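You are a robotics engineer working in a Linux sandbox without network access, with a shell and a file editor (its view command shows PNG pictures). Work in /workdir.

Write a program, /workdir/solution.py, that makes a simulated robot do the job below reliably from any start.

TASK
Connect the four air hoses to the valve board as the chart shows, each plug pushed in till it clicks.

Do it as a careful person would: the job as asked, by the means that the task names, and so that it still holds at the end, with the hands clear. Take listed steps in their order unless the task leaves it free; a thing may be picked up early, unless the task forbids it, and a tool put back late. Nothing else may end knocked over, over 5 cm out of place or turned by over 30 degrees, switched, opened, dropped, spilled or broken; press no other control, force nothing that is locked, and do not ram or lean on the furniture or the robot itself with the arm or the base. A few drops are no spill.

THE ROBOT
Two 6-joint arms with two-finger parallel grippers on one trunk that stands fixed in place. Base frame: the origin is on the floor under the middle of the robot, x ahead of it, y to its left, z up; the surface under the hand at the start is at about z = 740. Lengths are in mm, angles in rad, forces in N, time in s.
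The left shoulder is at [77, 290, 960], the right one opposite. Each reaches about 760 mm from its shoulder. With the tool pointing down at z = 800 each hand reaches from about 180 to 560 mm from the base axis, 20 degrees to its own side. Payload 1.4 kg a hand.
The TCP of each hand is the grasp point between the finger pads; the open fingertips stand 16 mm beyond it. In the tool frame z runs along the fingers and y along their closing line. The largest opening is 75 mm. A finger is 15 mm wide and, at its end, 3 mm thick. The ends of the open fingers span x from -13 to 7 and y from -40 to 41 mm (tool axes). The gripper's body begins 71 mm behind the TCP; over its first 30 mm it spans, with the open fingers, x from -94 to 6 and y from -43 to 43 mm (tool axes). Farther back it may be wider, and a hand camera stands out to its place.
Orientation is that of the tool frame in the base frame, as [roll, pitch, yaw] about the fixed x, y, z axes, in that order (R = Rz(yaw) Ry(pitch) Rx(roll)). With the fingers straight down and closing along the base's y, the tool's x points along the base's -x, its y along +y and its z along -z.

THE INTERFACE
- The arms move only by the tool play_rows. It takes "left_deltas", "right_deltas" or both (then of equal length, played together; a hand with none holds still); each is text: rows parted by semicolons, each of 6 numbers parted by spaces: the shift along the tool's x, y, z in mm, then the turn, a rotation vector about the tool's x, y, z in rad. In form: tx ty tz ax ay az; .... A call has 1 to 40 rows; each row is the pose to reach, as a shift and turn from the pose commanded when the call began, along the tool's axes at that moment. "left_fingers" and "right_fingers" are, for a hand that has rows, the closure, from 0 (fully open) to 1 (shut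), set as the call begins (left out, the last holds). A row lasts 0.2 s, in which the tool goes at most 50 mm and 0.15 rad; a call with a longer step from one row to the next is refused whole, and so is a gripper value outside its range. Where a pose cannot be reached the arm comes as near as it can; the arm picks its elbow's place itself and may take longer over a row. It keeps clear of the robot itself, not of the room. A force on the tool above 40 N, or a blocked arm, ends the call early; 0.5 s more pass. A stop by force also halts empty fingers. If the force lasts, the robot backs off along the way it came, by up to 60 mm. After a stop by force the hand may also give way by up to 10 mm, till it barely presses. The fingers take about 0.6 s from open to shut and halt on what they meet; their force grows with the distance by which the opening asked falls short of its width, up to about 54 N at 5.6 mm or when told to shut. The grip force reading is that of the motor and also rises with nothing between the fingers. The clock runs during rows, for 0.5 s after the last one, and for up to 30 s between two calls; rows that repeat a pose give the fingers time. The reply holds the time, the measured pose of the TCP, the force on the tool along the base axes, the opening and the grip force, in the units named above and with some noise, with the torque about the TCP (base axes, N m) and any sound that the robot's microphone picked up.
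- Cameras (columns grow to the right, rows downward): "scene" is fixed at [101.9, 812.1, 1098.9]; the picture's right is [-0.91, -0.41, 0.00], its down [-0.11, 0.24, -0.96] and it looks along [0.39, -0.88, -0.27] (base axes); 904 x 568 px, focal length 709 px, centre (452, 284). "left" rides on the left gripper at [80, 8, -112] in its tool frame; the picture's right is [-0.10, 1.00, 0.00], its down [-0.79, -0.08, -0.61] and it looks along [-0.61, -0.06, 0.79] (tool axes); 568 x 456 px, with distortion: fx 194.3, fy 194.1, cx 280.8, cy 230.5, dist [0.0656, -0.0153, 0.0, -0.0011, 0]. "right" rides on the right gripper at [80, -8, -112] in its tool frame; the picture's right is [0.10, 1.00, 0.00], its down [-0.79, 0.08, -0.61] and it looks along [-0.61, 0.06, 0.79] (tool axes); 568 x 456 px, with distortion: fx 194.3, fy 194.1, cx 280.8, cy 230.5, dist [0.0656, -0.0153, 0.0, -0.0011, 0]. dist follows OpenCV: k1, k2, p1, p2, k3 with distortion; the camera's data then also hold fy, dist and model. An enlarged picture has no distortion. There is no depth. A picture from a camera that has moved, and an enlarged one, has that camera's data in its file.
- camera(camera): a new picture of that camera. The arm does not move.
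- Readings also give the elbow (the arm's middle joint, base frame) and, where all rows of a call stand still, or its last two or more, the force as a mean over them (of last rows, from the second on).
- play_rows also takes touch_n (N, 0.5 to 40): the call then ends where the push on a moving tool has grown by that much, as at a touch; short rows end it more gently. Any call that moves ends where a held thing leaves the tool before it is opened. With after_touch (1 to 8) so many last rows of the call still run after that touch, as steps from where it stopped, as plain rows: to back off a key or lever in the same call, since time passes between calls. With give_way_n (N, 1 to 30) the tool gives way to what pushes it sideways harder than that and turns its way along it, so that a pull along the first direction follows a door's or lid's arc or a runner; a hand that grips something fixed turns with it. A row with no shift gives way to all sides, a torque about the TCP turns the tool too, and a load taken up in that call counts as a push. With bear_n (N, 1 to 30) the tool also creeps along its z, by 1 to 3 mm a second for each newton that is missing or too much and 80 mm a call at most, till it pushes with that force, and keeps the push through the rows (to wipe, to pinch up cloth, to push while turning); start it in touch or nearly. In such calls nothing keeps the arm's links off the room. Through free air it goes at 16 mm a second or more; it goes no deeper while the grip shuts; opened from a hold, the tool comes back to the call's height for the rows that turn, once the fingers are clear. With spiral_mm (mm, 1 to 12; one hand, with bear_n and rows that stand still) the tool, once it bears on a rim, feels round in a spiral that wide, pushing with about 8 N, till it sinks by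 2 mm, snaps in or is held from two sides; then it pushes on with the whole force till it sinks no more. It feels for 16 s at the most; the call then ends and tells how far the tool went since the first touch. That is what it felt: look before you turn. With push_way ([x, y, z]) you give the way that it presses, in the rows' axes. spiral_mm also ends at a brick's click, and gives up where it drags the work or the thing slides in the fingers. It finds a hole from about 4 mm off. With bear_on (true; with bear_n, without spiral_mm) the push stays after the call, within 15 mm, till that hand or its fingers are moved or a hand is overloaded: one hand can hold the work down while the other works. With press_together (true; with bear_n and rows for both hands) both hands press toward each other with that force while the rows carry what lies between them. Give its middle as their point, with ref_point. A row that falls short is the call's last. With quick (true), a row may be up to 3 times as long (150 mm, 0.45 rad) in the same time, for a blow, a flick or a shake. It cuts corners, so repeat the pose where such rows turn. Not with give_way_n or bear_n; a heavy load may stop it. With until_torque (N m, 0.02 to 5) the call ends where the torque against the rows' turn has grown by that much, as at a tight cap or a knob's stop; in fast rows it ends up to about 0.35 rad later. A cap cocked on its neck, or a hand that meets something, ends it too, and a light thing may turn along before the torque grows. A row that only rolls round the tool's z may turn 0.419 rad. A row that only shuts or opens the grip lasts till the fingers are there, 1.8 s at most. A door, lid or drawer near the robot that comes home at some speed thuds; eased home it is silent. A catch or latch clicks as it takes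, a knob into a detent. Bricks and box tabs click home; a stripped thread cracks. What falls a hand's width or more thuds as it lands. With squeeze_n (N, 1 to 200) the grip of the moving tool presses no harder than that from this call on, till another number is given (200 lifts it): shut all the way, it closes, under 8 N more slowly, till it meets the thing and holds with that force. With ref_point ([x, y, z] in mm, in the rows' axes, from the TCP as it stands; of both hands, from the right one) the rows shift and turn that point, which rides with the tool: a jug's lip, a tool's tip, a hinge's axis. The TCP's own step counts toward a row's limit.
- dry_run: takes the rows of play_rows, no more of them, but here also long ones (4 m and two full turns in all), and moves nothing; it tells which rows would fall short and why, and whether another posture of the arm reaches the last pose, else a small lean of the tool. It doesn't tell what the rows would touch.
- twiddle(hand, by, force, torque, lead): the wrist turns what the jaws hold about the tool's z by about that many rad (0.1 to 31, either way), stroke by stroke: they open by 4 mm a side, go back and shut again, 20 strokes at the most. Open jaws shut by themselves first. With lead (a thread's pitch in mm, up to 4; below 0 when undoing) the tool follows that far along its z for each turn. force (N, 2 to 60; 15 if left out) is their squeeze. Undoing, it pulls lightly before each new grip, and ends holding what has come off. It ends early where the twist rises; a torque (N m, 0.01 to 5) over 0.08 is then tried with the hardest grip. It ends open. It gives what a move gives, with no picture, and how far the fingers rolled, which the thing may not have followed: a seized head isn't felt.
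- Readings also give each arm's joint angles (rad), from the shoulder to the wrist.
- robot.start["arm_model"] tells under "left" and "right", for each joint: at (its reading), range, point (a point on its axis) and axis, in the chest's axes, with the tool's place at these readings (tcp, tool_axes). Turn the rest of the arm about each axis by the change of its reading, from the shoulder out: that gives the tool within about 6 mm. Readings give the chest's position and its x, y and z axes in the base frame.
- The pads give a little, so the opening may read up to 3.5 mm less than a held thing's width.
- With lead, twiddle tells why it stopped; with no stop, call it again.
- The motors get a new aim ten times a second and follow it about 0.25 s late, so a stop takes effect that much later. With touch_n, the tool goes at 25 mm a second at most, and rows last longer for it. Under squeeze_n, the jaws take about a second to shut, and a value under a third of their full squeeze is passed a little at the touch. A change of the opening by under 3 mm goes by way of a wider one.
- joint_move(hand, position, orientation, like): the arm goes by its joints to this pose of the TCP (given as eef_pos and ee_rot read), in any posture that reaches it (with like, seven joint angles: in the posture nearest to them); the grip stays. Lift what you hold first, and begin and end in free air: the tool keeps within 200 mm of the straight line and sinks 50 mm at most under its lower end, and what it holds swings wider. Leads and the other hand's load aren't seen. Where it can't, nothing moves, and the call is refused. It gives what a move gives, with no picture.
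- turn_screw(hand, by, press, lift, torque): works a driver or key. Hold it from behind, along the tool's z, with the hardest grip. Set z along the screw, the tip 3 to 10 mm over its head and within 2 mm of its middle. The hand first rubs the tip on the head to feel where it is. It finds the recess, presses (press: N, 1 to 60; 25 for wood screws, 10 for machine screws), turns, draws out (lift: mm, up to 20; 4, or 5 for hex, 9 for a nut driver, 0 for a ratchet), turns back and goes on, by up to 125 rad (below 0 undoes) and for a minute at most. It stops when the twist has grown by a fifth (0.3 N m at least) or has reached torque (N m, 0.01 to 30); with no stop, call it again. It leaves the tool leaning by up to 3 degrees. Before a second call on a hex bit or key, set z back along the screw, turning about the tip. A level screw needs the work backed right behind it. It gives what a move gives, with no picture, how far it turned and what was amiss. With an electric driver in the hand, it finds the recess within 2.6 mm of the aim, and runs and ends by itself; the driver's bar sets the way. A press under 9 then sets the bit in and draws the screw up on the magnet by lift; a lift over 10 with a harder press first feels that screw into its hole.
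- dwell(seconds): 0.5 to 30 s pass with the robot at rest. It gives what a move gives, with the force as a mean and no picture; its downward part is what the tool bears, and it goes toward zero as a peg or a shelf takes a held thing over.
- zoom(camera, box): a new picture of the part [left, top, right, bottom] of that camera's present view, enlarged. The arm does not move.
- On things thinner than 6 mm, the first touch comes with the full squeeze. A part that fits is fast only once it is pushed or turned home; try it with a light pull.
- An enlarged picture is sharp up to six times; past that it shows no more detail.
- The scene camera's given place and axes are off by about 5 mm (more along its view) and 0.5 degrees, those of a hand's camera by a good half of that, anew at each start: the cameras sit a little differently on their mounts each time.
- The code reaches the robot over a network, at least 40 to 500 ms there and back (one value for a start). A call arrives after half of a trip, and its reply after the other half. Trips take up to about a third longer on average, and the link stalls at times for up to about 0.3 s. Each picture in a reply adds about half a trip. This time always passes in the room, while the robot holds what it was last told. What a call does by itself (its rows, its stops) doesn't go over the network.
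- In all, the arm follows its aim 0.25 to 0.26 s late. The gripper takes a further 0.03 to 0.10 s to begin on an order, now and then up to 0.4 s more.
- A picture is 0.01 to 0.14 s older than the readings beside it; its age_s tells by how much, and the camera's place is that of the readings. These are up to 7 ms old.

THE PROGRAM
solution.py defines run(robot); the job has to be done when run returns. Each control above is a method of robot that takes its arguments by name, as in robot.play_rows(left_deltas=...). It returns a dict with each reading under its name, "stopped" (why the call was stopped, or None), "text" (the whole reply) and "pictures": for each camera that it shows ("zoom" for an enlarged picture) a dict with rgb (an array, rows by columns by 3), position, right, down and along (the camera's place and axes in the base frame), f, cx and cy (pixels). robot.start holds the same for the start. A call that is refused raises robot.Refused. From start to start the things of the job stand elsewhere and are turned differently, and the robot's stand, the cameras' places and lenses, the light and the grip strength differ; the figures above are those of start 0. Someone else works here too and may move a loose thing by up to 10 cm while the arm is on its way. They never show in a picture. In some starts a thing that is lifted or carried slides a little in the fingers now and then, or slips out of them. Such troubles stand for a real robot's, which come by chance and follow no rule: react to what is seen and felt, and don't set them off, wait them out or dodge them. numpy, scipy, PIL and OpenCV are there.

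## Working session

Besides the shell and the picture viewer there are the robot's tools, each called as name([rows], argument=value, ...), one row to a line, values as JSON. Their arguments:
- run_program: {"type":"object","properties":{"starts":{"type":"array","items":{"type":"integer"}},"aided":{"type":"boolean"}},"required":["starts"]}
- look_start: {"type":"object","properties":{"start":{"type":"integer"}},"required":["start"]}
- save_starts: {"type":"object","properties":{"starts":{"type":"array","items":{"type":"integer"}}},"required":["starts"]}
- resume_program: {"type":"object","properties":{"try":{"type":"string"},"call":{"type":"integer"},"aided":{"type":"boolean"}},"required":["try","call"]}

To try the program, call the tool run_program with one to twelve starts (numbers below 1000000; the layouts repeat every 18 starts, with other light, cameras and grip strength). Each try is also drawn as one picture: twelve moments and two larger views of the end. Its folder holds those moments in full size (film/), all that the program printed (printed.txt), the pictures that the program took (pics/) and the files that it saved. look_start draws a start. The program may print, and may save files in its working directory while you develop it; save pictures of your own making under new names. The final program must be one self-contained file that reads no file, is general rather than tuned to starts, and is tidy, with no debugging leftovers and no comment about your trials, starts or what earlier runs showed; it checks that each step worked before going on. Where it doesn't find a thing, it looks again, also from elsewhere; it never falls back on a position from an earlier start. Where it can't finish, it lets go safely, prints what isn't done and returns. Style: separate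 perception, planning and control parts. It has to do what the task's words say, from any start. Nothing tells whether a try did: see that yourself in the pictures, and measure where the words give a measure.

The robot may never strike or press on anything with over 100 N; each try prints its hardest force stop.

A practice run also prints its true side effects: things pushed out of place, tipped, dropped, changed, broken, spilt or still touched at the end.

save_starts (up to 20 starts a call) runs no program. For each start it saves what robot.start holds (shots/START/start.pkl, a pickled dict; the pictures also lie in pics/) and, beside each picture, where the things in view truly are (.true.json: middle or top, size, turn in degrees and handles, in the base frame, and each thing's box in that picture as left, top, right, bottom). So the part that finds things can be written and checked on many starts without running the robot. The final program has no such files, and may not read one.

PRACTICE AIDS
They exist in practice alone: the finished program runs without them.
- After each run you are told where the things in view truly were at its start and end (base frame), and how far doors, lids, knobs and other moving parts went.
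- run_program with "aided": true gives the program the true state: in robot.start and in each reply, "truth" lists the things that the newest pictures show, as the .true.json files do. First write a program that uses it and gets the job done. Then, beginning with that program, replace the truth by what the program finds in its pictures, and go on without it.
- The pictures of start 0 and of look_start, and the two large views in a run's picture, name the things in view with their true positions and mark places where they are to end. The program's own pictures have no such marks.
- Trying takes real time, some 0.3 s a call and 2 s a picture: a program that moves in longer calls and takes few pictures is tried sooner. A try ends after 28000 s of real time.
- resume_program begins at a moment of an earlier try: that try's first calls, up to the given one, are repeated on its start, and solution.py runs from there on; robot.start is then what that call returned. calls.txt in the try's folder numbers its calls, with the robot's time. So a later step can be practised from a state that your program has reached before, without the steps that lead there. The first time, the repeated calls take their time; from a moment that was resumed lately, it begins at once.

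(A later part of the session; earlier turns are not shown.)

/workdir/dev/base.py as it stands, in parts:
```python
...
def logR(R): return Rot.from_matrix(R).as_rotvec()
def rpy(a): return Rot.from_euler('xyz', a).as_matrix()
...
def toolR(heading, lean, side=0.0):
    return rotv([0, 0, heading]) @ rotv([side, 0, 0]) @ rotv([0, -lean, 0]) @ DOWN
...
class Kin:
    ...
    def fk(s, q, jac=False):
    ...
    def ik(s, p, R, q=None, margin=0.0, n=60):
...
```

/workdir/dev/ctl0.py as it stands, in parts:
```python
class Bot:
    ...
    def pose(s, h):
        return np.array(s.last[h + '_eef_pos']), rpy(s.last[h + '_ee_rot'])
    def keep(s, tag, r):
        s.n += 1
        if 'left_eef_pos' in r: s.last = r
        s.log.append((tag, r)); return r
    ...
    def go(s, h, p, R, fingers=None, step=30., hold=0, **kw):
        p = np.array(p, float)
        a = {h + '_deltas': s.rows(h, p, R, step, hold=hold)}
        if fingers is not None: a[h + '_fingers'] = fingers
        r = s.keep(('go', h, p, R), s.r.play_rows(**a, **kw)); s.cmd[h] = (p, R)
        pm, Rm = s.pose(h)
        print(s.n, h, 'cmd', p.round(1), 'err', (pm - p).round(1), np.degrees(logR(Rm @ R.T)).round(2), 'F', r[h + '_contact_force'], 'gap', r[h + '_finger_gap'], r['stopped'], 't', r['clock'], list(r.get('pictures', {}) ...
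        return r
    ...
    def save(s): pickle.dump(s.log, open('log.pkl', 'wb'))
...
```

View /workdir/tmp/m.png

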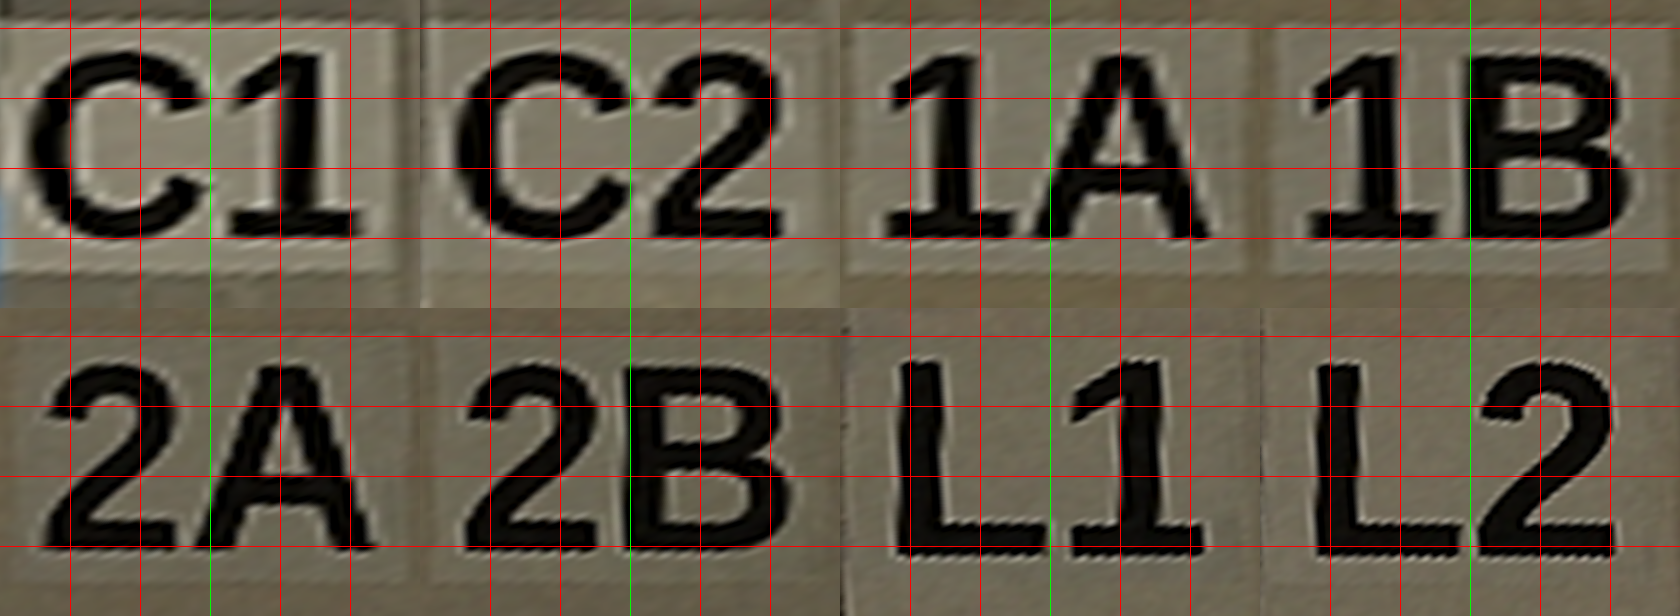

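```bash
cd /workdir/dev && cat > a_head.py <<'EOF'
"""Connect the four air hoses to the valve board as its chart shows.

Everything is worked out in the board's frame: the origin lies on the table under the middle of the row of
ports, x points into the board, y to the left and z up.  Lengths are in mm, angles in rad, forces in N.
"""
import itertools
from dataclasses import dataclass, field

import cv2
import numpy as np
from scipy import ndimage
from scipy.optimize import least_squares
from scipy.spatial.transform import Rotation

# ======================================================================================================
# The parts and the hand
# ======================================================================================================
HANDS = ("left", "right")
COLOURS = ("red", "yellow", "green", "blue")
TABLE_Z = 740.0

PORT_NAMES = ("C1", "C2", "1A", "1B", "2A", "2B", "L1", "L2")
PORT_Y = np.array([196.0, 144.0, 75.0, 25.0, -25.0, -75.0, -144.0, -196.0])
PORT_Z = 45.0
RING_RADII = (5.0, 9.9)
PLATE_FRONT, PLATE_TOP, PLATE_HALF = -4.0, 8.0, 216.0
BLOCK_TOP = 84.0
BLOCK_SPANS = ((-212.0, -180.0), (-160.0, -128.0), (-98.0, 98.0), (128.0, 160.0), (180.0, 212.0))

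# The lettering over the ports: pen strokes of each sign, and for each port the two signs' left ends,
# their base line over the port and their size.
STROKES = {
    "1": ([(1.1, 10), (5, 12.2), (5, 1)], [(1, 1), (8.3, 1)]),
    "2": ([(1.4, 9.9), (2.5, 11.5), (4.9, 12.1), (7.1, 11.5), (8.1, 9.6), (7, 7.4), (2.5, 3.4), (1.2, 1), (8.4, 1)],),
    "A": ([(1.4, 1), (6.4, 12), (11.5, 1)], [(3.2, 4.1), (9.6, 4.1)]),
    "B": ([(8, 6.8), (10.6, 5.2), (10.7, 2.5), (8.2, 1), (1.3, 1), (1.3, 12), (7.8, 12), (10, 11), (10.1, 9), (8, 6.9),
           (1.3, 6.8)],),
    "C": ([(11.2, 9.9), (9.4, 11.6), (6.6, 12.1), (3.6, 11.3), (1.8, 9), (1.3, 6.5), (1.8, 4), (3.6, 1.7), (6.6, 0.9),
           (9.4, 1.4), (11.3, 3.4)],),
    "L": ([(1.4, 12), (1.4, 1), (9.2, 1)],),
}
LETTERING = ((-13.0, 1.3, 20.1, 1.0), (-12.5, 1.6, 20.1, 1.0), (-11.8, -1.3, 20.0, 1.0), (-11.6, -0.6, 20.0, 1.0),
             (-11.8, -1.1, 19.9, 1.0), (-11.8, -0.3, 19.8, 1.0), (-11.1, 1.4, 19.3, 1.07), (-11.1, 0.6, 19.3, 1.07))
LABEL_RISE = 26.5

# A plug along its own x, from the middle of its coloured body.
BODY_HALF, NUT_END, PIN_END, COLLAR_END = 11.0, 19.0, 32.0, -19.0
HEX_FLAT, HEX_CORNER, PIN_RADIUS = 7.5, 8.66, 3.0


# ======================================================================================================
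# Geometry
# ======================================================================================================
def turn(vector):
    return cv2.Rodrigues(np.asarray(vector, float))[0]


def turn_of(matrix):
    return Rotation.from_matrix(matrix).as_rotvec()


def unit(vector):
    return vector / np.linalg.norm(vector)


def wrap(angle):
    return (angle + np.pi) % (2 * np.pi) - np.pi


@dataclass
class Pose:
    """A rigid frame: its origin p and its axes, the columns of R."""
    p: np.ndarray
    R: np.ndarray

    def __matmul__(self, other):
        return Pose(self.p + self.R @ other.p, self.R @ other.R)

    def __call__(self, points):
        return np.asarray(points, float) @ self.R.T + self.p

    def inverse(self):
        return Pose(-self.R.T @ self.p, self.R.T)

    def moved(self, shift):
        return Pose(self.p + shift, self.R)

    def changed(self, step):
        """Shifted by step[:3] and turned about its origin by step[3:], both along the outer axes."""
        return Pose(self.p + step[:3], turn(step[3:]) @ self.R)

    def step_to(self, other):
        return np.r_[other.p - self.p, turn_of(other.R @ self.R.T)]

    @property
    def heading(self):
        return np.arctan2(self.R[1, 0], self.R[0, 0])


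def flat_pose(x, y, z, heading):
    return Pose(np.array([x, y, z], float), turn([0, 0, heading]))


def tool_pose(point, heading, lean):
    """Fingers down with the camera behind them, their tips swung forward, towards `heading`, by `lean`."""
    return Pose(np.array(point, float), turn([0, 0, heading]) @ turn([0, np.pi - lean, 0]))


EOF
cat > b_view.py <<'EOF'
# ======================================================================================================
# Perception: pictures
# ======================================================================================================
@dataclass
class View:
    """A picture without distortion and the pose of its camera (x right, y down, z ahead)."""
    rgb: np.ndarray
    camera: Pose
    f: float
    centre: np.ndarray

    def seen_from(self, camera):
        return View(self.rgb, camera, self.f, self.centre)

    def pixels(self, points):
        local = (np.asarray(points, float) - self.camera.p) @ self.camera.R
        depth = np.where(local[..., 2:] > 1.0, local[..., 2:], 1e-3)
        return local[..., :2] / depth * self.f + self.centre

    def rays(self, pixels):
        flat = (np.asarray(pixels, float) - self.centre) / self.f
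        return np.concatenate([flat, np.ones_like(flat[..., :1])], -1) @ self.camera.R.T

    def on_plane(self, pixels, axis, level):
        rays = self.rays(pixels)
        return self.camera.p + rays * ((level - self.camera.p[axis]) / rays[..., axis:axis + 1])

    def shows(self, pixels, margin=1.0):
        size = np.array(self.rgb.shape[1::-1]) - 1
        return ((pixels >= margin) & (pixels <= size - margin)).all(-1)


def sample(image, pixels, outside=0.0):
    pixels = np.clip(pixels, -1e4, 1e4).astype(np.float32)
    return cv2.remap(image, pixels[..., 0], pixels[..., 1], cv2.INTER_LINEAR, borderValue=(outside,) * 4)


def goldness(rgb):
    rgb = rgb.astype(np.float32)
    return (0.5 * (rgb[..., 0] + rgb[..., 1]) - rgb[..., 2]) / (rgb.sum(-1) + 30)


def brightness(rgb):
    return np.log(rgb.astype(np.float32).mean(-1) + 20)


def peak_offset(before, at, after):
    """Where, between three samples, the parabola through them has its top."""
    bend = np.minimum(before - 2 * at + after, -1e-9)
    return np.clip(0.5 * (before - after) / bend, -1, 1)


def fit(residuals, start, prior_mean, prior_weight, steps, scale=1.5, rounds=8):
    """Robust Gauss-Newton with a Gaussian prior; `residuals` are in standard deviations.

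    Returns the solution, its information matrix and its residuals.
    """
    x = np.array(start, float)
    for _ in range(rounds):
        r = residuals(x)
        jacobian = np.stack([(residuals(x + step) - r) / step.sum() for step in np.diag(steps)], 1)
        weighted = jacobian.T / (1 + (r / scale) ** 2)
        information = weighted @ jacobian + prior_weight
        change = -np.linalg.solve(information, weighted @ r + prior_weight @ (x - prior_mean))
        x += change
        if np.all(np.abs(change) < steps):
            break
    return x, information, residuals(x)


def prior(*sigmas):
    return np.diag(1 / np.square(np.hstack(sigmas)))


POSE_STEPS = np.array([1e-2, 1e-2, 1e-2, 1e-4, 1e-4, 1e-4])


EOF
cat > c_board.py <<'EOF'
# ======================================================================================================
# Perception: the camera's pose from the board
# ======================================================================================================
@dataclass
class Mark:
    """A flat pattern on the board's face."""
    port: int
    ring: bool
    point: np.ndarray
    pattern: np.ndarray


MARK_SCALE = 2.5


def draw_mark(width, height, paint):
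    fine = 8
    canvas = np.zeros((int(height * MARK_SCALE) * fine, int(width * MARK_SCALE) * fine), np.uint8)
    scale = MARK_SCALE * fine

    def place(points):
        return np.rint(np.array(points) * [scale, -scale] + (np.array(canvas.shape[::-1]) - 1) / 2).astype(np.int32)

    paint(canvas, place, scale)
    small = cv2.resize(canvas, None, fx=1 / fine, fy=1 / fine, interpolation=cv2.INTER_AREA)
    return cv2.GaussianBlur(small.astype(np.float32) / 255, (0, 0), 0.9)


def board_marks():
    def ring(canvas, place, scale):
        across, up = np.meshgrid(*(np.arange(n) - (n - 1) / 2 for n in canvas.shape[::-1]))
        radius = np.hypot(across, up) / scale
        canvas[(radius > RING_RADII[0]) & (radius < RING_RADII[1])] = 255

    def label(port):
        def paint(canvas, place, scale):
            *lefts, base, size = LETTERING[port]
            canvas[:] = 255
            for sign, left in zip(PORT_NAMES[port], lefts):
                lines = [place(np.array(line) * size + [left, base - LABEL_RISE]) for line in STROKES[sign]]
                cv2.polylines(canvas, lines, False, 0, int(2.4 * size * scale))
        return paint

    marks = []
    for port, y in enumerate(PORT_Y):
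        marks.append(Mark(port, True, np.array([0, y, PORT_Z]), draw_mark(25, 25, ring)))
        marks.append(Mark(port, False, np.array([0, y, PORT_Z + LABEL_RISE]), draw_mark(28, 17, label(port))))
    return marks


MARKS = board_marks()


def face_grid(point, shape, margin):
    """Points of the board's face around `point`, as a picture of `shape` with `margin` more pixels all round."""
    down, across = (np.arange(-margin, n + margin) - (n - 1) / 2 for n in shape)
    y, z = np.meshgrid(point[1] - across / MARK_SCALE, point[2] - down / MARK_SCALE)
    return np.stack([np.full_like(y, point[0]), y, z], -1)


def mark_scores(view, layers, mark, reach):
    """How well the mark matches when shifted over the face by up to `reach`; None if it is out of the picture."""
    margin = int(reach * MARK_SCALE)
    pixels = view.pixels(face_grid(mark.point, mark.pattern.shape, margin))
    shown = view.shows(pixels)
    if not (shown[margin:-margin, margin:-margin].all() if reach < 6 else shown.mean() > 0.3):
        return None
    layer = layers[mark.ring]
    patch = sample(layer, pixels, float(layer.mean()))
    patch += np.resize(np.float32([0.004, -0.004, 0.0]), patch.shape)
    return cv2.matchTemplate(patch, mark.pattern, cv2.TM_CCOEFF_NORMED)


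def best_shift(scores):
    """The best score and its shift on the face, as a vector of the board's frame."""
    row, column = np.unravel_index(scores[1:-1, 1:-1].argmax(), np.array(scores.shape) - 2)
    around = scores[row:row + 3, column:column + 3]
    middle = (scores.shape[0] - 3) / 2
    shift = np.array([0, middle - column - peak_offset(*around[1]), middle - row - peak_offset(*around[:, 1])])
    return (around[1, 1] if around[1, 1] >= around.max() else 0.0), shift / MARK_SCALE


def match_marks(view, layers, marks, reach, least):
    found = []
    for mark in marks:
        scores = mark_scores(view, layers, mark, reach)
        if scores is not None:
            score, shift = best_shift(scores)
            if score > least:
                found.append((mark, view.pixels(mark.point + shift)))
    return found


def match_edges(view, light, reach):
    """Points of the dark plate's foot and of the blocks' feet, with the pixels where these edges are seen."""
    along = np.arange(-206.0, 207.0, 8.0)
    on_block = [y for y in along if any(low + 5 < y < high - 5 for low, high in BLOCK_SPANS)]
    points = np.array([(PLATE_FRONT, y, 0.0) for y in along] + [(0.0, y, PLATE_TOP) for y in on_block])
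    sign = np.r_[-np.ones(len(along)), np.ones(len(on_block))]
    rise = np.arange(-reach - 1, reach + 1.01, 0.25)
    pixels = view.pixels(points[:, None] + rise[:, None] * [0, 0, 1])
    profile = ndimage.gaussian_filter1d(np.exp(sample(light, pixels)), 1.5, axis=1)
    slope = (profile[:, 2:] - profile[:, :-2]) * sign[:, None]
    rows, top = np.arange(len(points)), slope[:, 1:-1].argmax(1) + 1
    bright, dark = (profile[rows, np.clip(top + 1 + side * 6 * sign.astype(int), 0, len(rise) - 1)] for side in (1, -1))
    good = view.shows(pixels).all(1) & (bright > 1.5 * dark) & (top > 2) & (top < len(rise) - 5)
    seen = rise[top + 1] + 0.25 * peak_offset(slope[rows, top - 1], slope[rows, top], slope[rows, top + 1])
    return points[good], view.pixels(points + seen[:, None] * [0, 0, 1])[good]


def solve_camera(view, guess, spread, found, edges=None):
    """The camera pose that explains the matches best, held loosely to `guess`."""
    points, pixels = np.array([mark.point for mark, _ in found]), np.array([pixel for _, pixel in found])
    noise = 0.15 + 0.1 * view.f / np.linalg.norm(points - view.camera.p, axis=1, keepdims=True)

    def residuals(step):
        trial = view.seen_from(guess.changed(step))
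        errors = ((trial.pixels(points) - pixels) / noise).ravel()
        if edges is None or not len(edges[0]):
            return errors
        rays = trial.rays(edges[1])
        height = trial.camera.p[2] + rays[:, 2] * (edges[0][:, 0] - trial.camera.p[0]) / rays[:, 0]
        return np.r_[errors, (height - edges[0][:, 2]) / 0.6]

    weight = prior([spread[0]] * 3, [spread[1]] * 3)
    step = fit(residuals, guess.step_to(view.camera), np.zeros(6), weight, POSE_STEPS, 12.0, 4)[0]
    step, information, errors = fit(residuals, step, np.zeros(6), weight, POSE_STEPS)
    agree = np.abs(errors[:2 * len(found)]).reshape(-1, 2).max(1) < 4
    return view.seen_from(guess.changed(step)), information - weight, [f for f, ok in zip(found, agree) if ok]


@dataclass
class Fix:
    """A view whose camera was placed by the board's marks."""
    view: View
    information: np.ndarray
    marks: list


def track_board(view, spread=(8.0, 0.04), plugged=(), reach=24.0):
    """Correct a view's camera pose, which is good to about `spread`, by the board; None if too little shows."""
    layers = {True: goldness(view.rgb), False: brightness(view.rgb)}
    marks = [mark for mark in MARKS if not (mark.ring and mark.port in plugged)]
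    guess = view.camera
    maps = [scores for scores in (mark_scores(view, layers, mark, reach) for mark in marks) if scores is not None]
    if len(maps) < 3:
        return None
    votes = sum(cv2.blur(cv2.dilate(np.clip(scores - 0.45, 0, 1), np.ones((9, 9))), (7, 7)) for scores in maps)
    view = view.seen_from(guess.moved(-best_shift(votes)[1]))
    for window, least, with_edges in ((5.5, 0.68, False), (4.0, 0.68, True), (2.0, 0.75, True)):
        found = match_marks(view, layers, marks, window, least)
        if len(found) < 3:
            return None
        edges = match_edges(view, layers[False], window) if with_edges else None
        view, information, found = solve_camera(view, guess, spread, found, edges)
    ports = {mark.port for mark, _ in found}
    if len(found) < 3 or len(ports) < 2 or sum(not mark.ring for mark, _ in found) < 2:
        return None
    return Fix(view, information, found)


def ring_pixels(rgb):
    """The middles of all golden rings in a picture."""
    gold = cv2.GaussianBlur(goldness(rgb), (0, 0), 0.7)
    middles = []
    for level in np.arange(0.06, 0.26, 0.02):
        outlines, tree = cv2.findContours((gold > level).astype(np.uint8), cv2.RETR_CCOMP, cv2.CHAIN_APPROX_NONE)
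        for outline, (_, _, child, parent) in zip(outlines, [] if tree is None else tree[0]):
            if parent >= 0 or child < 0 or len(outline) < 24:
                continue
            middle, (short, long), _ = cv2.fitEllipse(outline)
            oval = abs(cv2.contourArea(outline) / (np.pi * short * long / 4 + 1e-9) - 1) < 0.06 and short > 0.4 * long
            if oval and all(np.hypot(*np.subtract(middle, other)) > 6 for other in middles):
                middles.append(middle)
    return np.array(middles).reshape(-1, 2)


def find_board(view):
    """Place a camera by the board from nothing but its height over the table and its rough tilt."""
    pixels = ring_pixels(view.rgb)
    pixels = pixels[view.rays(pixels)[:, 2] < -0.05]
    spots = view.on_plane(pixels, 2, PORT_Z) @ [1, 1j, 0]
    guesses = []
    for (i, j), (a, b) in itertools.product(itertools.permutations(range(len(spots)), 2),
                                            itertools.combinations(range(len(PORT_Y)), 2)):
        scale = (spots[i] - spots[j]) / (1j * (PORT_Y[a] - PORT_Y[b]))
        if b - a < 3 or not 0.65 < abs(scale) < 1.6 or abs(np.angle(scale)) > 1.0:
            continue
        origin = spots[i] - scale * 1j * PORT_Y[a]
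        gaps = np.abs((origin + scale * 1j * PORT_Y)[:, None] - spots) / abs(scale)
        hits = gaps.min(1) < 10
        if hits.sum() >= 4:
            guesses.append((gaps.min(1)[hits].mean() / 10 - hits.sum(), origin, scale, hits, gaps.argmin(1)))
    for _, origin, scale, hits, nearest in sorted(guesses, key=lambda guess: guess[0])[:6]:
        camera = flat_pose(origin.real, origin.imag, 0, np.angle(scale)).inverse() @ view.camera
        found = [(MARKS[2 * port], pixels[nearest[port]]) for port in np.flatnonzero(hits)]
        rough = solve_camera(view.seen_from(camera), camera, (40.0, 0.05), found)[0]
        fix = track_board(rough, (20.0, 0.08), reach=8.0)
        if fix is not None and len(fix.marks) >= 9:
            return fix
    return None


EOF
cat > t_board.py <<'EOF'
import pickle,sys,time
for f in ('a_head','b_view','c_board'): exec(open(f+'.py').read())
from base import Kin,J,rpy
np.set_printoptions(precision=2,suppress=True,linewidth=200)
def mkview(p):
    R=Rotation.from_matrix(np.array([p['right'],p['down'],p['along']]).T).as_matrix()
    return View(p['rgb'],Pose(np.array(p['position'])-[0,0,740],R),p['f'],np.array([p['cx'],p['cy']]))
out={}
res={}
for run in sys.argv[1:]:
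  L=pickle.load(open(f'../runs/{run}/log.pkl','rb')); B={}
  for t,r in L[1:]:
    if t[0]=='go': last=r
    if t[0]=='zoom' and t[1]!='scene':
        v=mkview(r['pictures']['zoom']); t0=time.time()
        fx=find_board(v); how='find'
        if fx is None and t[1] in B:
            fx=track_board(v.seen_from(B[t[1]].inverse()@v.camera),(15,.08)); how='track'
        if fx is None: print(t[1],'none'); continue
        b=v.camera@fx.view.camera.inverse(); B.setdefault(t[1],b)
        C=np.linalg.inv(fx.information+1e-6*np.eye(6)); sd=np.sqrt(np.diag(C))
        print(t[1],how,len(fx.marks),b.p,np.degrees(turn_of(b.R)),'sd',sd[:3],np.degrees(sd[3:]),round(time.time()-t0,2))
        out.setdefault((run,t[1]),[]).append(dict(read=v.camera,true=fx.view.camera,info=fx.information,last=last))
        for m,px in fx.marks: res.setdefault((m.port,m.ring),[]).append((fx.view.on_plane(px,0,0)-m.point)[1:])
        for pts,px in [match_edges(fx.view,brightness(v.rgb),2.0)]:
            for P,u in zip(pts,px): res.setdefault(('e',P[0]),[]).append(np.array([0,fx.view.on_plane(u,0,P[0])[2]-P[2]]))
for k in res: print(k,len(res[k]),np.median(res[k],0),np.std(res[k],0))
pickle.dump({k:[{a:((b.p,b.R) if isinstance(b,Pose) else b) for a,b in d.items()} for d in v] for k,v in out.items()},open('../tmp/cal.pkl','wb'))
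EOF
python3 t_board.py 004_start10 004_start13
```

```text
left find 14 [473.05  -3.87   1.11] [-0.83  0.12  0.31] sd [0.5  0.51 0.54] [0.05 0.12 0.06] 0.13
left find 13 [473.36  -4.67   2.12] [-1.06  0.29  0.28] sd [0.48 0.54 0.7 ] [0.06 0.15 0.07] 0.11
left find 15 [474.74   0.32   3.18] [-0.49  0.11  0.27] sd [0.83 0.33 0.7 ] [0.05 0.16 0.07] 0.11
left find 14 [468.34  -3.93  -0.8 ] [-0.97  0.41  0.13] sd [0.73 0.41 0.62] [0.06 0.15 0.07] 0.11
left find 10 [474.48  -0.59   2.78] [-0.71  0.09  0.35] sd [0.44 0.45 0.68] [0.06 0.19 0.09] 0.1
left find 11 [470.19  -3.09  -0.18] [-0.97  0.34  0.16] sd [0.35 0.49 0.62] [0.06 0.17 0.09] 0.1
left find 16 [473.42  -2.    -0.21] [-0.71 -0.01  0.35] sd [0.42 0.53 0.27] [0.07 0.07 0.04] 0.11
left track 6 [476.02   6.17   2.03] [ 0.37 -1.11  0.78] sd [1.96 0.66 0.8 ] [0.16 0.31 0.18] 0.13
left track 4 [478.1   10.59   1.25] [ 0.52 -1.37  0.93] sd [1.89 1.41 1.29] [0.26 0.33 0.2 ] 0.12
left find 12 [468.29  -3.32  -0.48] [-0.7   0.49  0.1 ] sd [0.6  0.35 0.58] [0.05 0.16 0.07] 0.1
left find 10 [470.89  -0.23   1.84] [-0.48  0.48  0.37] sd [0.77 0.83 0.59] [0.09 0.12 0.07] 0.1
left find 16 [471.15  -3.15   2.19] [-0.88  1.19  0.26] sd [0.59 0.54 1.58] [0.04 0.29 0.09] 0.11
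left find 16 [472.2   -0.79  -0.36] [-0.76  0.53  0.55] sd [0.48 0.48 0.53] [0.05 0.12 0.06] 0.11
right find 14 [470.79  20.15   6.3 ] [ 2.05 -0.2   2.83] sd [0.52 0.65 0.55] [0.07 0.12 0.08] 0.1
right find 14 [469.35  16.24   7.29] [1.22 0.31 2.53] sd [0.45 0.53 0.67] [0.05 0.14 0.08] 0.1
right find 16 [470.96  11.49  17.32] [ 0.74 -2.41  3.06] sd [0.82 0.29 0.65] [0.05 0.16 0.07] 0.11
right find 14 [465.35  16.56  -3.27] [1.86 1.69 2.37] sd [0.75 0.43 0.65] [0.06 0.16 0.08] 0.11
right find 11 [467.01   8.28  10.09] [ 0.95 -1.21  2.97] sd [0.41 0.43 0.66] [0.06 0.18 0.09] 0.09
right find 13 [473.44  11.69   3.55] [1.66 0.46 2.78] sd [0.34 0.31 0.61] [0.04 0.17 0.06] 0.1
right find 14 [476.45  17.62   4.52] [ 2.39 -0.88  3.03] sd [0.43 0.64 0.28] [0.09 0.07 0.05] 0.1
right track 5 [476.06   6.81  20.66] [ 0.6  -4.35  2.55] sd [2.43 0.78 0.96] [0.17 0.39 0.2 ] 0.12
right track 4 [476.25  -0.96  16.63] [ 0.67 -5.18  2.13] sd [2.1  1.46 1.35] [0.27 0.35 0.24] 0.12
right find 12 [460.78  15.04  -3.77] [2.   1.98 1.98] sd [0.59 0.36 0.65] [0.06 0.17 0.07] 0.1
right find 10 [468.75  24.62  10.7 ] [ 3.1 -0.5  2.7] sd [0.79 0.98 0.59] [0.11 0.12 0.08] 0.1
right find 16 [462.73  14.91   8.92] [0.77 0.99 2.23] sd [0.5  0.44 1.41] [0.03 0.26 0.07] 0.11
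right find 14 [471.23  17.25   5.2 ] [1.91 0.08 2.65] sd [0.5  0.62 0.54] [0.07 0.12 0.08] 0.11
left find 15 [479.74   7.87  -0.1 ] [ 3.12  0.87 -1.54] sd [0.51 0.52 0.59] [0.05 0.12 0.06] 0.11
left find 13 [480.89   9.74   1.77] [ 3.32  0.93 -0.78] sd [0.52 0.56 0.77] [0.05 0.16 0.08] 0.11
left find 15 [473.76   7.7  -12.5 ] [ 3.04  1.66 -0.55] sd [0.86 0.34 0.73] [0.05 0.17 0.07] 0.11
left find 15 [483.71   6.37  12.16] [ 3.09  0.6  -2.04] sd [0.65 0.4  0.69] [0.05 0.15 0.07] 0.11
left find 11 [476.36   4.69  -8.24] [ 3.28  1.98 -0.78] sd [0.46 0.47 0.73] [0.06 0.19 0.1 ] 0.32
left find 10 [480.26   4.51   6.08] [ 3.18  0.79 -1.19] sd [0.36 0.54 0.71] [0.06 0.18 0.1 ] 0.1
left find 15 [476.94  14.66  -0.52] [ 2.94  0.9  -1.66] sd [0.42 0.52 0.27] [0.07 0.07 0.04] 0.11
left track 6 [467.25   4.09 -13.92] [ 2.65  1.09 -0.62] sd [1.87 0.56 0.78] [0.13 0.31 0.15] 0.35
left none
left find 13 [479.64   5.67   7.96] [ 3.21  1.26 -2.55] sd [0.64 0.36 0.62] [0.05 0.17 0.07] 0.1
left find 13 [470.94   8.16  -5.79] [ 2.57  1.62 -2.14] sd [0.74 0.77 0.55] [0.08 0.11 0.07] 0.1
left find 15 [478.68   6.9   -5.25] [ 3.53  2.05 -0.56] sd [0.6  0.62 1.79] [0.06 0.32 0.1 ] 0.11
left find 16 [480.73  10.98   0.11] [ 3.18  0.93 -1.17] sd [0.49 0.5  0.56] [0.05 0.12 0.06] 0.11
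right find 14 [476.45  13.95   7.71] [ 0.52 -1.42  1.8 ] sd [0.51 0.52 0.55] [0.06 0.12 0.06] 0.11
right find 14 [475.16  12.53   9.44] [ 0.34 -1.01  1.17] sd [0.45 0.55 0.65] [0.05 0.14 0.08] 0.1
right find 16 [474.92   4.49   7.19] [-0.63 -1.77  1.12] sd [0.82 0.28 0.62] [0.05 0.15 0.07] 0.11
right find 13 [475.57  17.12   6.62] [ 0.84 -0.86  2.12] sd [0.78 0.48 0.68] [0.06 0.16 0.08] 0.1
right find 11 [472.48   7.35   5.3 ] [-0.39 -1.53  1.23] sd [0.43 0.43 0.66] [0.06 0.18 0.09] 0.09
right find 12 [474.31  12.43   6.5 ] [ 0.56 -0.92  1.55] sd [0.34 0.32 0.61] [0.04 0.17 0.06] 0.1
right find 15 [480.67   9.85   4.58] [ 0.5  -1.76  1.86] sd [0.43 0.51 0.27] [0.07 0.07 0.04] 0.1
right track 6 [472.44  -2.23   0.85] [-1.46 -2.35  1.29] sd [2.12 0.62 0.8 ] [0.17 0.32 0.19] 0.12
right track 4 [468.79  -6.67  -5.4 ] [-1.68 -2.41  1.56] sd [2.02 1.55 1.3 ] [0.26 0.35 0.22] 0.12
right find 11 [472.64  15.49   4.35] [ 0.44 -0.65  2.3 ] sd [0.58 0.37 0.67] [0.06 0.17 0.07] 0.1
right find 10 [473.75  12.57   7.16] [ 0.63 -1.29  2.  ] sd [0.83 0.82 0.61] [0.09 0.12 0.07] 0.1
right find 16 [469.97  11.32   9.11] [ 0.1  -0.16  0.81] sd [0.53 0.45 1.36] [0.03 0.25 0.07] 0.11
right find 14 [477.38  11.92   7.37] [ 0.55 -1.31  1.45] sd [0.5  0.52 0.54] [0.06 0.12 0.06] 0.11
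(0, True) 32 [ 0.08 -0.12] [0.08 0.09]
(0, False) 21 [-0.54  0.09] [0.31 0.15]
(1, True) 43 [ 0.08 -0.14] [0.1  0.07]
(1, False) 39 [-0.23  0.02] [0.21 0.09]
(2, True) 43 [-0.   -0.15] [0.15 0.07]
(2, False) 41 [0.02 0.24] [0.12 0.09]
(3, True) 45 [-0.02 -0.16] [0.18 0.08]
(4, True) 44 [ 0.01 -0.19] [0.19 0.06]
(4, False) 41 [-0.02  0.14] [0.08 0.08]
(5, True) 43 [ 0.02 -0.2 ] [0.17 0.07]
(5, False) 39 [0.03 0.05] [0.13 0.08]
(6, True) 44 [ 0.15 -0.21] [0.18 0.07]
(6, False) 40 [-0.38  0.24] [0.24 0.09]
(7, True) 38 [ 0.26 -0.18] [0.19 0.1 ]
('e', np.float64(-4.0)) 2418 [ 0.   -0.14] [0.   0.26]
('e', np.float64(0.0)) 1610 [0.   0.28] [0.   0.27]
(3, False) 41 [0.02 0.06] [0.06 0.09]
(7, False) 33 [-0.45  0.14] [0.38 0.12]
```

```bash
cd /workdir/dev && cat > t_cal.py <<'EOF'
import pickle,sys,time
for f in ('a_head','b_view','c_board'): exec(open(f+'.py').read())
from base import Kin,J,rpy
np.set_printoptions(precision=2,suppress=True,linewidth=200)
D=pickle.load(open('../tmp/cal.pkl','rb'))
for (run,h),obs in D.items():
    st=pickle.load(open(f'../runs/{run}/log.pkl','rb'))[0][1]; k=Kin(st,h)
    O=[]
    for o in obs:
        l=o['last']; tp=Pose(np.array(l[h+'_eef_pos']),rpy(l[h+'_ee_rot']))
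        q,_=k.ik(tp.p,tp.R,np.array(l[h+'_joint angles'])[J])
        cam=Pose(*o['read']).moved([0,0,740]); mount=tp.inverse()@cam
        p,R,Jc,P=k.fk(q,True); A=Jc[3:].T
        # gravity torques: lumped masses
        ms=[(1,0.5*(P[1]+P[2]),1.4),(2,0.5*(P[2]+P[3]),1.0),(3,P[4],0.45),(4,P[5],0.4),(5,p+R@[-35,0,-95],0.7)]
        tau=np.array([sum(A[i]@np.cross(c-P[i],[0,0,-9.81*m]) for j,c,m in ms if j>=i)/1000 for i in range(6)])
        w,V=np.linalg.eigh(o['info']); C=np.linalg.inv(o['info']+1e-6*np.eye(6))
        O.append((q,mount,Pose(*o['true']),np.linalg.cholesky(np.linalg.inv(C+np.diag([.3**2]*3+[.001**2]*3))).T,tau))
    if run=='004_start10' and h=='left':
        for o in O: print(o[0],o[4])
    for name,use in (('offsets',(0,0)),('+sag',(1,0)),('+lash',(0,1)),('both',(1,1))):
        def model(x,o):
            q,mount,true,W,tau=o
            p,R=k.fk(q+x[:6]+use[0]*x[16:22]*tau+use[1]*x[22:28]*np.tanh(tau/0.1))
            return flat_pose(*x[12:16]).inverse()@Pose(p,R)@mount@Pose(x[6:9],turn(x[9:12]))
        x0=np.zeros(28); x0[12:15]=475,0,740
        sg=np.array([.04]*6+[3]*3+[.006]*3+[50,50,.5,.1]+[.01]*6+[.01]*6)
        def res(x): return np.r_[np.concatenate([o[3]@o[2].step_to(model(x,o)) for o in O]),(x-x0)/sg]
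        s=least_squares(res,x0,x_scale=sg); x=s.x
        E=np.array([o[2].step_to(model(x,o)) for o in O])
        print(run,h,name,'cost %.0f'%s.cost,'rms',E[:,:3].std(0),np.degrees(E[:,3:].std(0)))
        if name in('offsets','both'): print('    off',np.degrees(x[:6]),'cam',x[6:9],np.degrees(x[9:12]),'board',x[12:15],np.degrees(x[15]).round(2),'sag',np.degrees(x[16:22]),'lash',np.degrees(x[22:]))
EOF
python3 t_cal.py
```

```text
[0.84 0.31 1.66 0.88 1.88 0.78] [ 0.    8.18  5.62  0.61 -0.14  0.  ]
[0.96 0.19 1.94 0.53 2.18 0.79] [ 0.    7.3   5.72  0.89 -0.28  0.  ]
[ 0.42 -0.22  2.42  0.34  1.57  0.  ] [ 0.    3.94  5.79  1.1  -0.    0.  ]
[1.08 0.88 0.88 1.32 2.16 1.49] [ 0.   11.82  5.32  0.26 -0.3  -0.  ]
[0.58 0.31 2.15 0.19 1.9  0.5 ] [ 0.    7.53  4.99  0.94 -0.15  0.  ]
[0.91 0.69 1.49 0.54 2.03 0.8 ] [ 0.   10.91  5.57  0.83 -0.22 -0.  ]
[0.7  0.64 0.84 1.42 1.75 0.69] [ 0.   10.39  5.33  0.53 -0.07 -0.  ]
[-0.   -0.1   2.38  0.54  1.06 -0.95] [ 0.    4.35  5.21  0.67  0.25 -0.  ]
[-0.18  0.23  2.09  0.76  0.97 -1.47] [0.   6.6  4.7  0.27 0.3  0.  ]
[1.   0.85 1.06 1.36 2.16 1.81] [ 0.   11.35  5.02 -0.03 -0.3  -0.  ]
[0.62 0.32 1.42 1.43 1.59 0.63] [0.   7.77 5.13 0.07 0.03 0.  ]
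[ 0.94 -0.05  2.53  0.06  2.22  0.73] [ 0.    4.61  5.01  1.04 -0.29 -0.  ]
[0.85 0.31 1.67 0.85 1.9  0.78] [ 0.    8.2   5.67  0.66 -0.15  0.  ]
004_start10 left offsets cost 195 rms [3.52 1.59 1.7 ] [0.21 0.67 0.24]
    off [-0.05 -0.42  0.73  0.06  0.14 -0.54] cam [-2.53  0.27  0.78] [-0.25  0.07  0.14] board [471.     0.18 740.2 ] -0.04 sag [0. 0. 0. 0. 0. 0.] lash [0. 0. 0. 0. 0. 0.]
004_start10 left +sag cost 147 rms [3.28 1.22 1.71] [0.22 0.64 0.25]
004_start10 left +lash cost 168 rms [3.32 1.44 1.7 ] [0.18 0.6  0.25]
004_start10 left both cost 139 rms [3.34 1.22 1.71] [0.22 0.64 0.26]
    off [-0.02 -0.84  0.27  0.08  0.26 -0.39] cam [-2.07 -0.88  2.73] [-0.41  0.06  0.11] board [471.97   0.88 740.16] 0.03 sag [ 0.    0.04  0.03  0.58 -0.51 -0.02] lash [-0.   -0.05  0.02  0.15  0.3  -0.23]
004_start10 right offsets cost 215 rms [2.07 1.51 2.13] [0.13 0.49 0.15]
    off [ 0.04 -0.39  0.68  2.45  1.63  3.34] cam [ 3.74 -2.34 -0.17] [-0.24 -0.18 -0.22] board [464.59  -3.26 740.85] -0.67 sag [0. 0. 0. 0. 0. 0.] lash [0. 0. 0. 0. 0. 0.]
004_start10 right +sag cost 165 rms [1.73 1.13 2.16] [0.1  0.46 0.14]
004_start10 right +lash cost 197 rms [1.88 1.39 2.14] [0.11 0.44 0.14]
004_start10 right both cost 161 rms [1.79 1.14 2.15] [0.09 0.47 0.14]
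    off [ 0.08 -0.63 -0.05  2.56  1.74  3.51] cam [ 3.28 -3.55  2.1 ] [-0.42 -0.17 -0.16] board [466.08  -3.8  740.68] -0.77 sag [-0.    0.03  0.06  0.69 -0.28  0.03] lash [ 0.   -0.04 -0.    0.04  0.24  0.33]
004_start13 left offsets cost 227 rms [2.88 1.01 2.53] [0.16 0.63 0.28]
    off [-0.18 -0.43  0.84 -2.88 -1.89  1.1 ] cam [-0.84 -5.13 -0.63] [-0.4   0.21  0.21] board [481.74  -9.4  739.7 ] -0.71 sag [0. 0. 0. 0. 0. 0.] lash [0. 0. 0. 0. 0. 0.]
004_start13 left +sag cost 164 rms [2.76 0.73 2.56] [0.16 0.6  0.28]
004_start13 left +lash cost 187 rms [2.69 0.9  2.57] [0.14 0.56 0.27]
004_start13 left both cost 147 rms [2.85 0.78 2.57] [0.15 0.6  0.29]
    off [-0.16 -1.11 -0.   -3.02 -1.77  1.13] cam [ 0.16 -5.67  0.62] [-0.5   0.18  0.14] board [481.87  -7.86 740.01] -0.71 sag [ 0.    0.06  0.17  0.28 -0.98 -0.04] lash [ 0.   -0.07 -0.    0.3   0.36 -0.39]
004_start13 right offsets cost 235 rms [2.28 1.52 2.26] [0.13 0.57 0.21]
    off [-0.2  -0.17  0.69  1.02 -1.14  1.35] cam [ 0.88 -0.1   1.55] [-0.19 -0.5  -0.39] board [466.76   4.7  739.72] 0.22 sag [0. 0. 0. 0. 0. 0.] lash [0. 0. 0. 0. 0. 0.]
004_start13 right +sag cost 155 rms [1.86 1.18 2.18] [0.11 0.53 0.21]
004_start13 right +lash cost 184 rms [1.88 1.37 2.26] [0.09 0.47 0.21]
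004_start13 right both cost 142 rms [1.89 1.21 2.19] [0.09 0.52 0.21]
    off [-0.16 -0.57 -0.39  0.98 -0.99  1.48] cam [ 0.16 -1.    3.53] [-0.33 -0.46 -0.3 ] board [468.21   3.92 739.84] 0.14 sag [-0.    0.05  0.14  0.52 -0.73  0.03] lash [ 0.   -0.04 -0.02  0.26  0.29  0.25]
```

```bash
cd /workdir/dev && cat > t_ba.py <<'EOF'
import pickle,sys,time
for f in ('a_head','b_view','c_board'): exec(open(f+'.py').read())
from base import Kin,J,rpy
from scipy.sparse import lil_matrix
np.set_printoptions(precision=2,suppress=True,linewidth=200)
def mkview(p):
    R=Rotation.from_matrix(np.array([p['right'],p['down'],p['along']]).T).as_matrix()
    return View(p['rgb'],Pose(np.array(p['position'])-[0,0,740],R),p['f'],np.array([p['cx'],p['cy']]))
G=[]
for run in sys.argv[1:]:
  L=pickle.load(open(f'../runs/{run}/log.pkl','rb')); B={}; st=L[0][1]; g={}
  for t,r in L[1:]:
    if t[0]=='go': l=r
    if t[0]=='zoom' and t[1]!='scene':
        h=t[1]; v=mkview(r['pictures']['zoom']); fx=find_board(v)
        if fx is None and t[1] in B: fx=track_board(v.seen_from(B[t[1]].inverse()@v.camera),(15,.08))
        if fx is None: continue
        B.setdefault(h,v.camera@fx.view.camera.inverse())
        k=Kin(st,h); tp=Pose(np.array(l[h+'_eef_pos']),rpy(l[h+'_ee_rot']))
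        q,_=k.ik(tp.p,tp.R,np.array(l[h+'_joint angles'])[J])
        mount=tp.inverse()@v.camera.moved([0,0,740])
        p,R,Jc,P=k.fk(q,True); A=Jc[3:].T
        ms=[(1,0.5*(P[1]+P[2]),1.4),(2,0.5*(P[2]+P[3]),1.0),(3,P[4],0.45),(4,P[5],0.4),(5,p+R@[-35,0,-95],0.7)]
        tau=np.array([sum(A[i]@np.cross(c-P[i],[0,0,-9.81*m]) for j,c,m in ms if j>=i)/1000 for i in range(6)])
        e=match_edges(fx.view,brightness(v.rgb),2.0)
        g.setdefault(h,[]).append(dict(k=k,q=q,mount=mount,tau=tau,v=v,ids=np.array([2*m.port+(not m.ring) for m,_ in fx.marks]),px=np.array([u for _,u in fx.marks]),e=e))
  G+=list(g.values())
NV=sum(len(g) for g in G)
sg=np.array([.04]*6+[3]*3+[.006]*3+[50,50,1,.1]+[.005]*6+[.005]*6+[3]*3); x0=np.zeros(31); x0[12:15]=475,0,740
# shared: label dy(8), dz(8), label x, plate x, plate z, block foot z
ss=np.array([1.]*16+[1.,3,1,2]); sv=np.array([.3]*3+[.002]*3)
P0=np.array([m.point for m in MARKS])
def res(X,detail=False):
    s=X[:20]; P=P0.copy(); P[1::2,1]+=s[:8]; P[1::2,2]+=s[8:16]; P[1::2,0]+=s[16]
    out=[s/ss]; i=20+31*len(G)
    for gi,g in enumerate(G):
        x=X[20+31*gi:51+31*gi]+x0; out.append((x-x0)/sg)
        for o in g:
            dv=X[i:i+6]; i+=6
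            p,R=o['k'].fk(o['q']+x[:6]+x[16:22]*o['tau']+x[22:28]*np.tanh(o['tau']/0.1))
            cam=(flat_pose(*x[12:16]).inverse()@Pose(np.zeros(3),turn(x[28:31]*0.002))@Pose(p,R)@o['mount']@Pose(x[6:9],turn(x[9:12]))).changed(dv)
            v=o['v'].seen_from(cam)
            r1=((v.pixels(P[o['ids']])-o['px'])/0.2).ravel()
            ep,eu=o['e']; pl=ep[:,0]<0; rays=v.rays(eu)
            hh=cam.p[2]+rays[:,2]*(ep[:,0]+pl*s[17]-cam.p[0])/rays[:,0]
            r2=(hh-ep[:,2]-np.where(pl,s[18],s[19]))/0.5
            out+= [dv/sv,r1,r2]
            if detail: print(dv[:3],np.degrees(dv[3:]),r1.std().round(2),r2.std().round(2))
    return np.concatenate(out)
X=np.zeros(20+31*len(G)+6*NV)
S=lil_matrix((len(res(X)),len(X))); S[:,:20]=1; row=20; i=20+31*len(G)
for gi,g in enumerate(G):
    S[row:row+31,20+31*gi:51+31*gi]=1; row+=31
    for o in g:
        n=6+2*len(o['ids'])+len(o['e'][0]); S[row:row+n,20+31*gi:51+31*gi]=1; S[row:row+n,i:i+6]=1; i+=6; row+=n
sc=np.r_[ss,np.tile(sg,len(G)),np.tile(sv,NV)]
from scipy.optimize._numdiff import approx_derivative
for it in range(10):
    r=res(X); Jm=approx_derivative(lambda u:res(u*sc),X/sc,method='2-point',abs_step=1e-4,sparsity=S).toarray()
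    w=1/(1+(r/3)**2) if it>3 else np.ones(len(r))
    X-=sc*np.linalg.solve((Jm.T*w)@Jm,(Jm.T*w)@r)
print('cost',(r**2).sum(),len(r))
res(X,True)
print('dy',X[:8],'dz',X[8:16],'labelx,platex,platez,footz',X[16:20])
for gi in range(len(G)):
    x=X[20+31*gi:51+31*gi]+x0
    print('off',np.degrees(x[:6]),'cam',x[6:9],np.degrees(x[9:12]),'board',x[12:15],np.degrees(x[15]).round(2),'\n   sag',np.degrees(x[16:22]),'lash',np.degrees(x[22:28]),x[28:])
EOF
time python3 t_ba.py 004_start10 004_start13 | tail -24
```

```text
[ 0.13  0.04 -0.03] [-0.06 -0.07  0.08] 0.21 0.72
[-0.42 -0.24  0.26] [-0.02 -0.01 -0.21] 0.16 0.35
[ 0.14 -0.12  0.12] [ 0.01  0.   -0.07] 0.19 0.52
[ 0.07 -0.07 -0.17] [-0.02  0.06 -0.06] 0.11 0.26
[ 0.01 -0.06  0.04] [ 0.03 -0.04 -0.03] 0.16 0.43
[ 0.1  -0.23 -0.13] [ 0.04  0.07 -0.03] 0.19 0.34
[-0.27  0.09 -0.19] [ 0.01  0.11 -0.05] 0.22 0.29
[ 0.33 -0.33 -0.08] [-0.   -0.05 -0.07] 0.16 0.29
[-0.51  0.16  0.17] [-0.02  0.01  0.06] 0.28 0.91
[-0.02 -0.12 -0.03] [ 0.01  0.03 -0.01] 0.25 0.63
[ 0.03 -0.    0.08] [0.01 0.01 0.05] 0.36 0.83
[-0.16 -0.01  0.19] [-0.    0.03 -0.02] 0.19 0.6
[ 0.36  0.42 -0.55] [ 0.05 -0.02  0.15] 0.41 1.14
[0.22 0.04 0.04] [ 0.07 -0.12 -0.06] 0.19 0.35
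[-0.41  0.27  0.4 ] [-0.02 -0.04  0.23] 0.23 0.48
dy [-1.12 -0.61 -0.13  0.01  0.07  0.21 -0.18 -0.4 ] dz [0.53 0.53 0.75 0.59 0.69 0.63 0.86 0.79] labelx,platex,platez,footz [-0.24 -0.04 -0.5   0.  ]
off [-0.05 -0.58  0.75  0.32  0.12 -0.15] cam [-1.78  1.89  2.9 ] [-0.09 -0.09 -0.  ] board [467.57  -0.34 740.16] 0.12 
   sag [ 0.    0.04 -0.07  0.64  0.   -0.  ] lash [ 0.   -0.01  0.01  0.11  0.31 -0.02] [ 0.72 -2.06 -0.  ]
off [ 0.19 -0.18  0.48  2.77  1.56  3.75] cam [3.91 0.02 1.14] [ 0.06 -0.07 -0.09] board [456.79  -0.38 741.74] -0.64 
   sag [ 0.    0.03 -0.05  0.64  0.    0.  ] lash [ 0.   -0.    0.01 -0.02  0.26  0.02] [-1.04 -4.05  0.02]
off [-0.21 -0.63  0.98 -2.83 -2.    1.61] cam [ 1.28 -2.9   0.13] [-0.11 -0.02 -0.1 ] board [472.47 -10.14 740.12] -0.41 
   sag [ 0.    0.04 -0.01  0.34 -0.06 -0.  ] lash [ 0.   -0.01  0.02  0.26  0.23 -0.02] [ 2.14 -4.21  0.05]
off [-0.27 -0.06  0.18  1.09 -1.26  1.77] cam [0.49 1.38 2.25] [ 0.02 -0.28 -0.18] board [460.02   9.19 740.21] 0.1 
   sag [ 0.    0.03  0.05  0.36 -0.06  0.  ] lash [ 0.   -0.    0.    0.22  0.21  0.  ] [-2.93 -3.62 -0.03]
real	0m11.385s
user	0m12.718s
sys	0m0.189s
```

```bash
cd /workdir/dev && cat >> ctl0.py <<'EOF'
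    def q(s, h):
        k = s.kin[h]; p, R = s.pose(h)
        return k.ik(p, R, np.array(s.last[h + '_joint angles'])[J])[0]
    def play(s, h, qs, tag='', **kw):
        p0, R0 = s.cmd[h]; rows = []
        for q in qs:
            p, R = s.kin[h].fk(q); rows.append(np.r_[R0.T @ (p - p0), logR(R0.T @ R)])
        r = s.r.play_rows(**{h + '_deltas': '; '.join(' '.join('%.5f' % v for v in r) for r in rows)}, **kw)
        s.cmd[h] = (p, R); s.keep(('play', h, qs[-1].copy(), tag), r)
        print(tag, r['clock'], ((qs[-1] - s.q(h)) * 1000).round(1), (s.pose(h)[0] - p).round(1), r[h + '_contact_force'], r[h + '_ft_torque'], r['stopped'] or '')
        return r
EOF
cat > e3.py <<'EOF'
def run(robot):
    np.set_printoptions(suppress=True, linewidth=200)
    b = Bot(robot); d = np.radians; h = 'left'
    b.kin = {x: Kin(robot.start, x) for x in ('left', 'right')}; k = b.kin[h]
    b.keep('start', robot.start)
    b.go('right', [300, -330, 1000], toolR(0, 0))
    p, R = np.array([400., 50, 850]), toolR(0, d(35))
    r = b.keep(('jm',), robot.joint_move(hand=h, position=list(p), orientation=list(Rot.from_matrix(R).as_euler('xyz'))))
    print(r['text']); b.cmd[h] = (p, R)
    q0 = k.ik(p, R, b.q(h))[0]; print(((q0 - b.q(h)) * 1000).round(1))
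    b.play(h, [q0], 'hold'); b.play(h, [q0], 'hold'); b.play(h, [q0] * 5, 'hold5'); b.play(h, [q0] * 5, 'fingers', left_fingers=1)
    q = q0.copy(); st = np.array([3, 4, 4, 7, 7, 7]) * 1e-3 * [1, 1, 1, -1, 1, 1]
    for sg, n in ((1, 7), (-1, 14), (1, 12)):
        for i in range(n):
            q = q + sg * st; b.play(h, [q], 'step')
        b.play(h, [q] * 5, 'hold5')
    rng = np.random.default_rng(0); band = np.array([10, 18, 18, 25, 25, 25]) * 1e-3 * [1, 1, -1, 1, 1, 1]
    for per, n in ((1, 12), (2, 6), (2, 10)):
        for t in range(4):
            q = q0 + rng.normal(0, 0.015, 6)
            b.play(h, [q + band * (-1) ** i * (1.6 - 1.0 * i / n) for i in range(n) for _ in range(per)] + [q], 'dither%d_%d' % (per, n))
    p = np.array([440., 50, 790]); b.go(h, p, R)
    for i in range(26):
        p[0] += 4 if i < 20 else -10
        r = b.play(h, [k.ik(p, R, b.q(h))[0]], 'push %d' % p[0])
        if r['stopped']: break
    b.go(h, [400, 50, 850], R)
    print('.' * 2500)
    b.save()
EOF
cat base.py ctl0.py e3.py > ../solution.py
```

```text
(no output)
```

run_program(starts=[10], aided=true)

```text
start 10: the program ran to its end; ended at 106 s after 82 calls; force stops 0; side effects: none; picture: runs/005_start10/film.png
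truly, at the start (base frame, mm): blue air hose middle [394.0, -49.0, 743.0]; blue hose plug middle [412.0, 131.0, 747.0], turned 60.0 degrees; blue hose plug middle [402.0, -229.0, 747.0], turned 85.0 degrees; red air hose middle [330.0, -54.0, 743.0]; red hose plug middle [314.0, 126.0, 747.0], turned 96.0 degrees; red hose plug middle [346.0, -234.0, 747.0], turned 78.0 degrees; yellow air hose middle [357.0, 82.0, 743.0]; yellow hose plug middle [382.0, 261.0, 747.0], turned 84.0 degrees; yellow hose plug middle [338.0, -98.0, 747.0], turned 89.0 degrees; green air hose middle [439.0, 86.0, 743.0]; green hose plug middle [451.0, 266.0, 747.0], turned 71.0 degrees; green hose plug middle [426.0, -94.0, 747.0], turned 84.0 degrees; blue handle middle [311.0, -345.0, 757.0], turned 84.0 degrees; yellow handle middle [347.0, -345.0, 757.0], turned 84.0 degrees; black handle middle [383.0, -345.0, 757.0], turned 84.0 degrees; handle board middle [383.0, -345.0, 745.0], turned -90.0 degrees
truly, at the end (base frame, mm): blue air hose middle [394.0, -49.0, 743.0]; blue hose plug middle [412.0, 131.0, 747.0], turned 60.0 degrees; blue hose plug middle [402.0, -229.0, 747.0], turned 85.0 degrees; red air hose middle [330.0, -54.0, 743.0]; red hose plug middle [314.0, 126.0, 747.0], turned 96.0 degrees; red hose plug middle [346.0, -234.0, 747.0], turned 78.0 degrees; yellow air hose middle [357.0, 82.0, 743.0]; yellow hose plug middle [382.0, 261.0, 747.0], turned 84.0 degrees; yellow hose plug middle [338.0, -98.0, 747.0], turned 89.0 degrees; green air hose middle [439.0, 86.0, 743.0]; green hose plug middle [451.0, 266.0, 747.0], turned 71.0 degrees; green hose plug middle [426.0, -94.0, 747.0], turned 84.0 degrees; blue handle middle [311.0, -345.0, 757.0], turned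 84.0 degrees; yellow handle middle [347.0, -345.0, 757.0], turned 84.0 degrees; black handle middle [383.0, -345.0, 757.0], turned 84.0 degrees; handle board middle [383.0, -345.0, 745.0], turned -90.0 degrees
.............................................................................................................................................................................................................................................................................................................................................................................................................................................................................................................................................................................................................................................................................................................................................................................................................................................................................................................................................................................................................................................................................................................................................................................................................................................................................................................................................................................................................................................................................................................................................................................................................................................................................................................................................................................................................................................................................................................................................................................................................................................................................................................................................................................................................................................................................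......................................................................................................................................................................................................................................................................................................................
```

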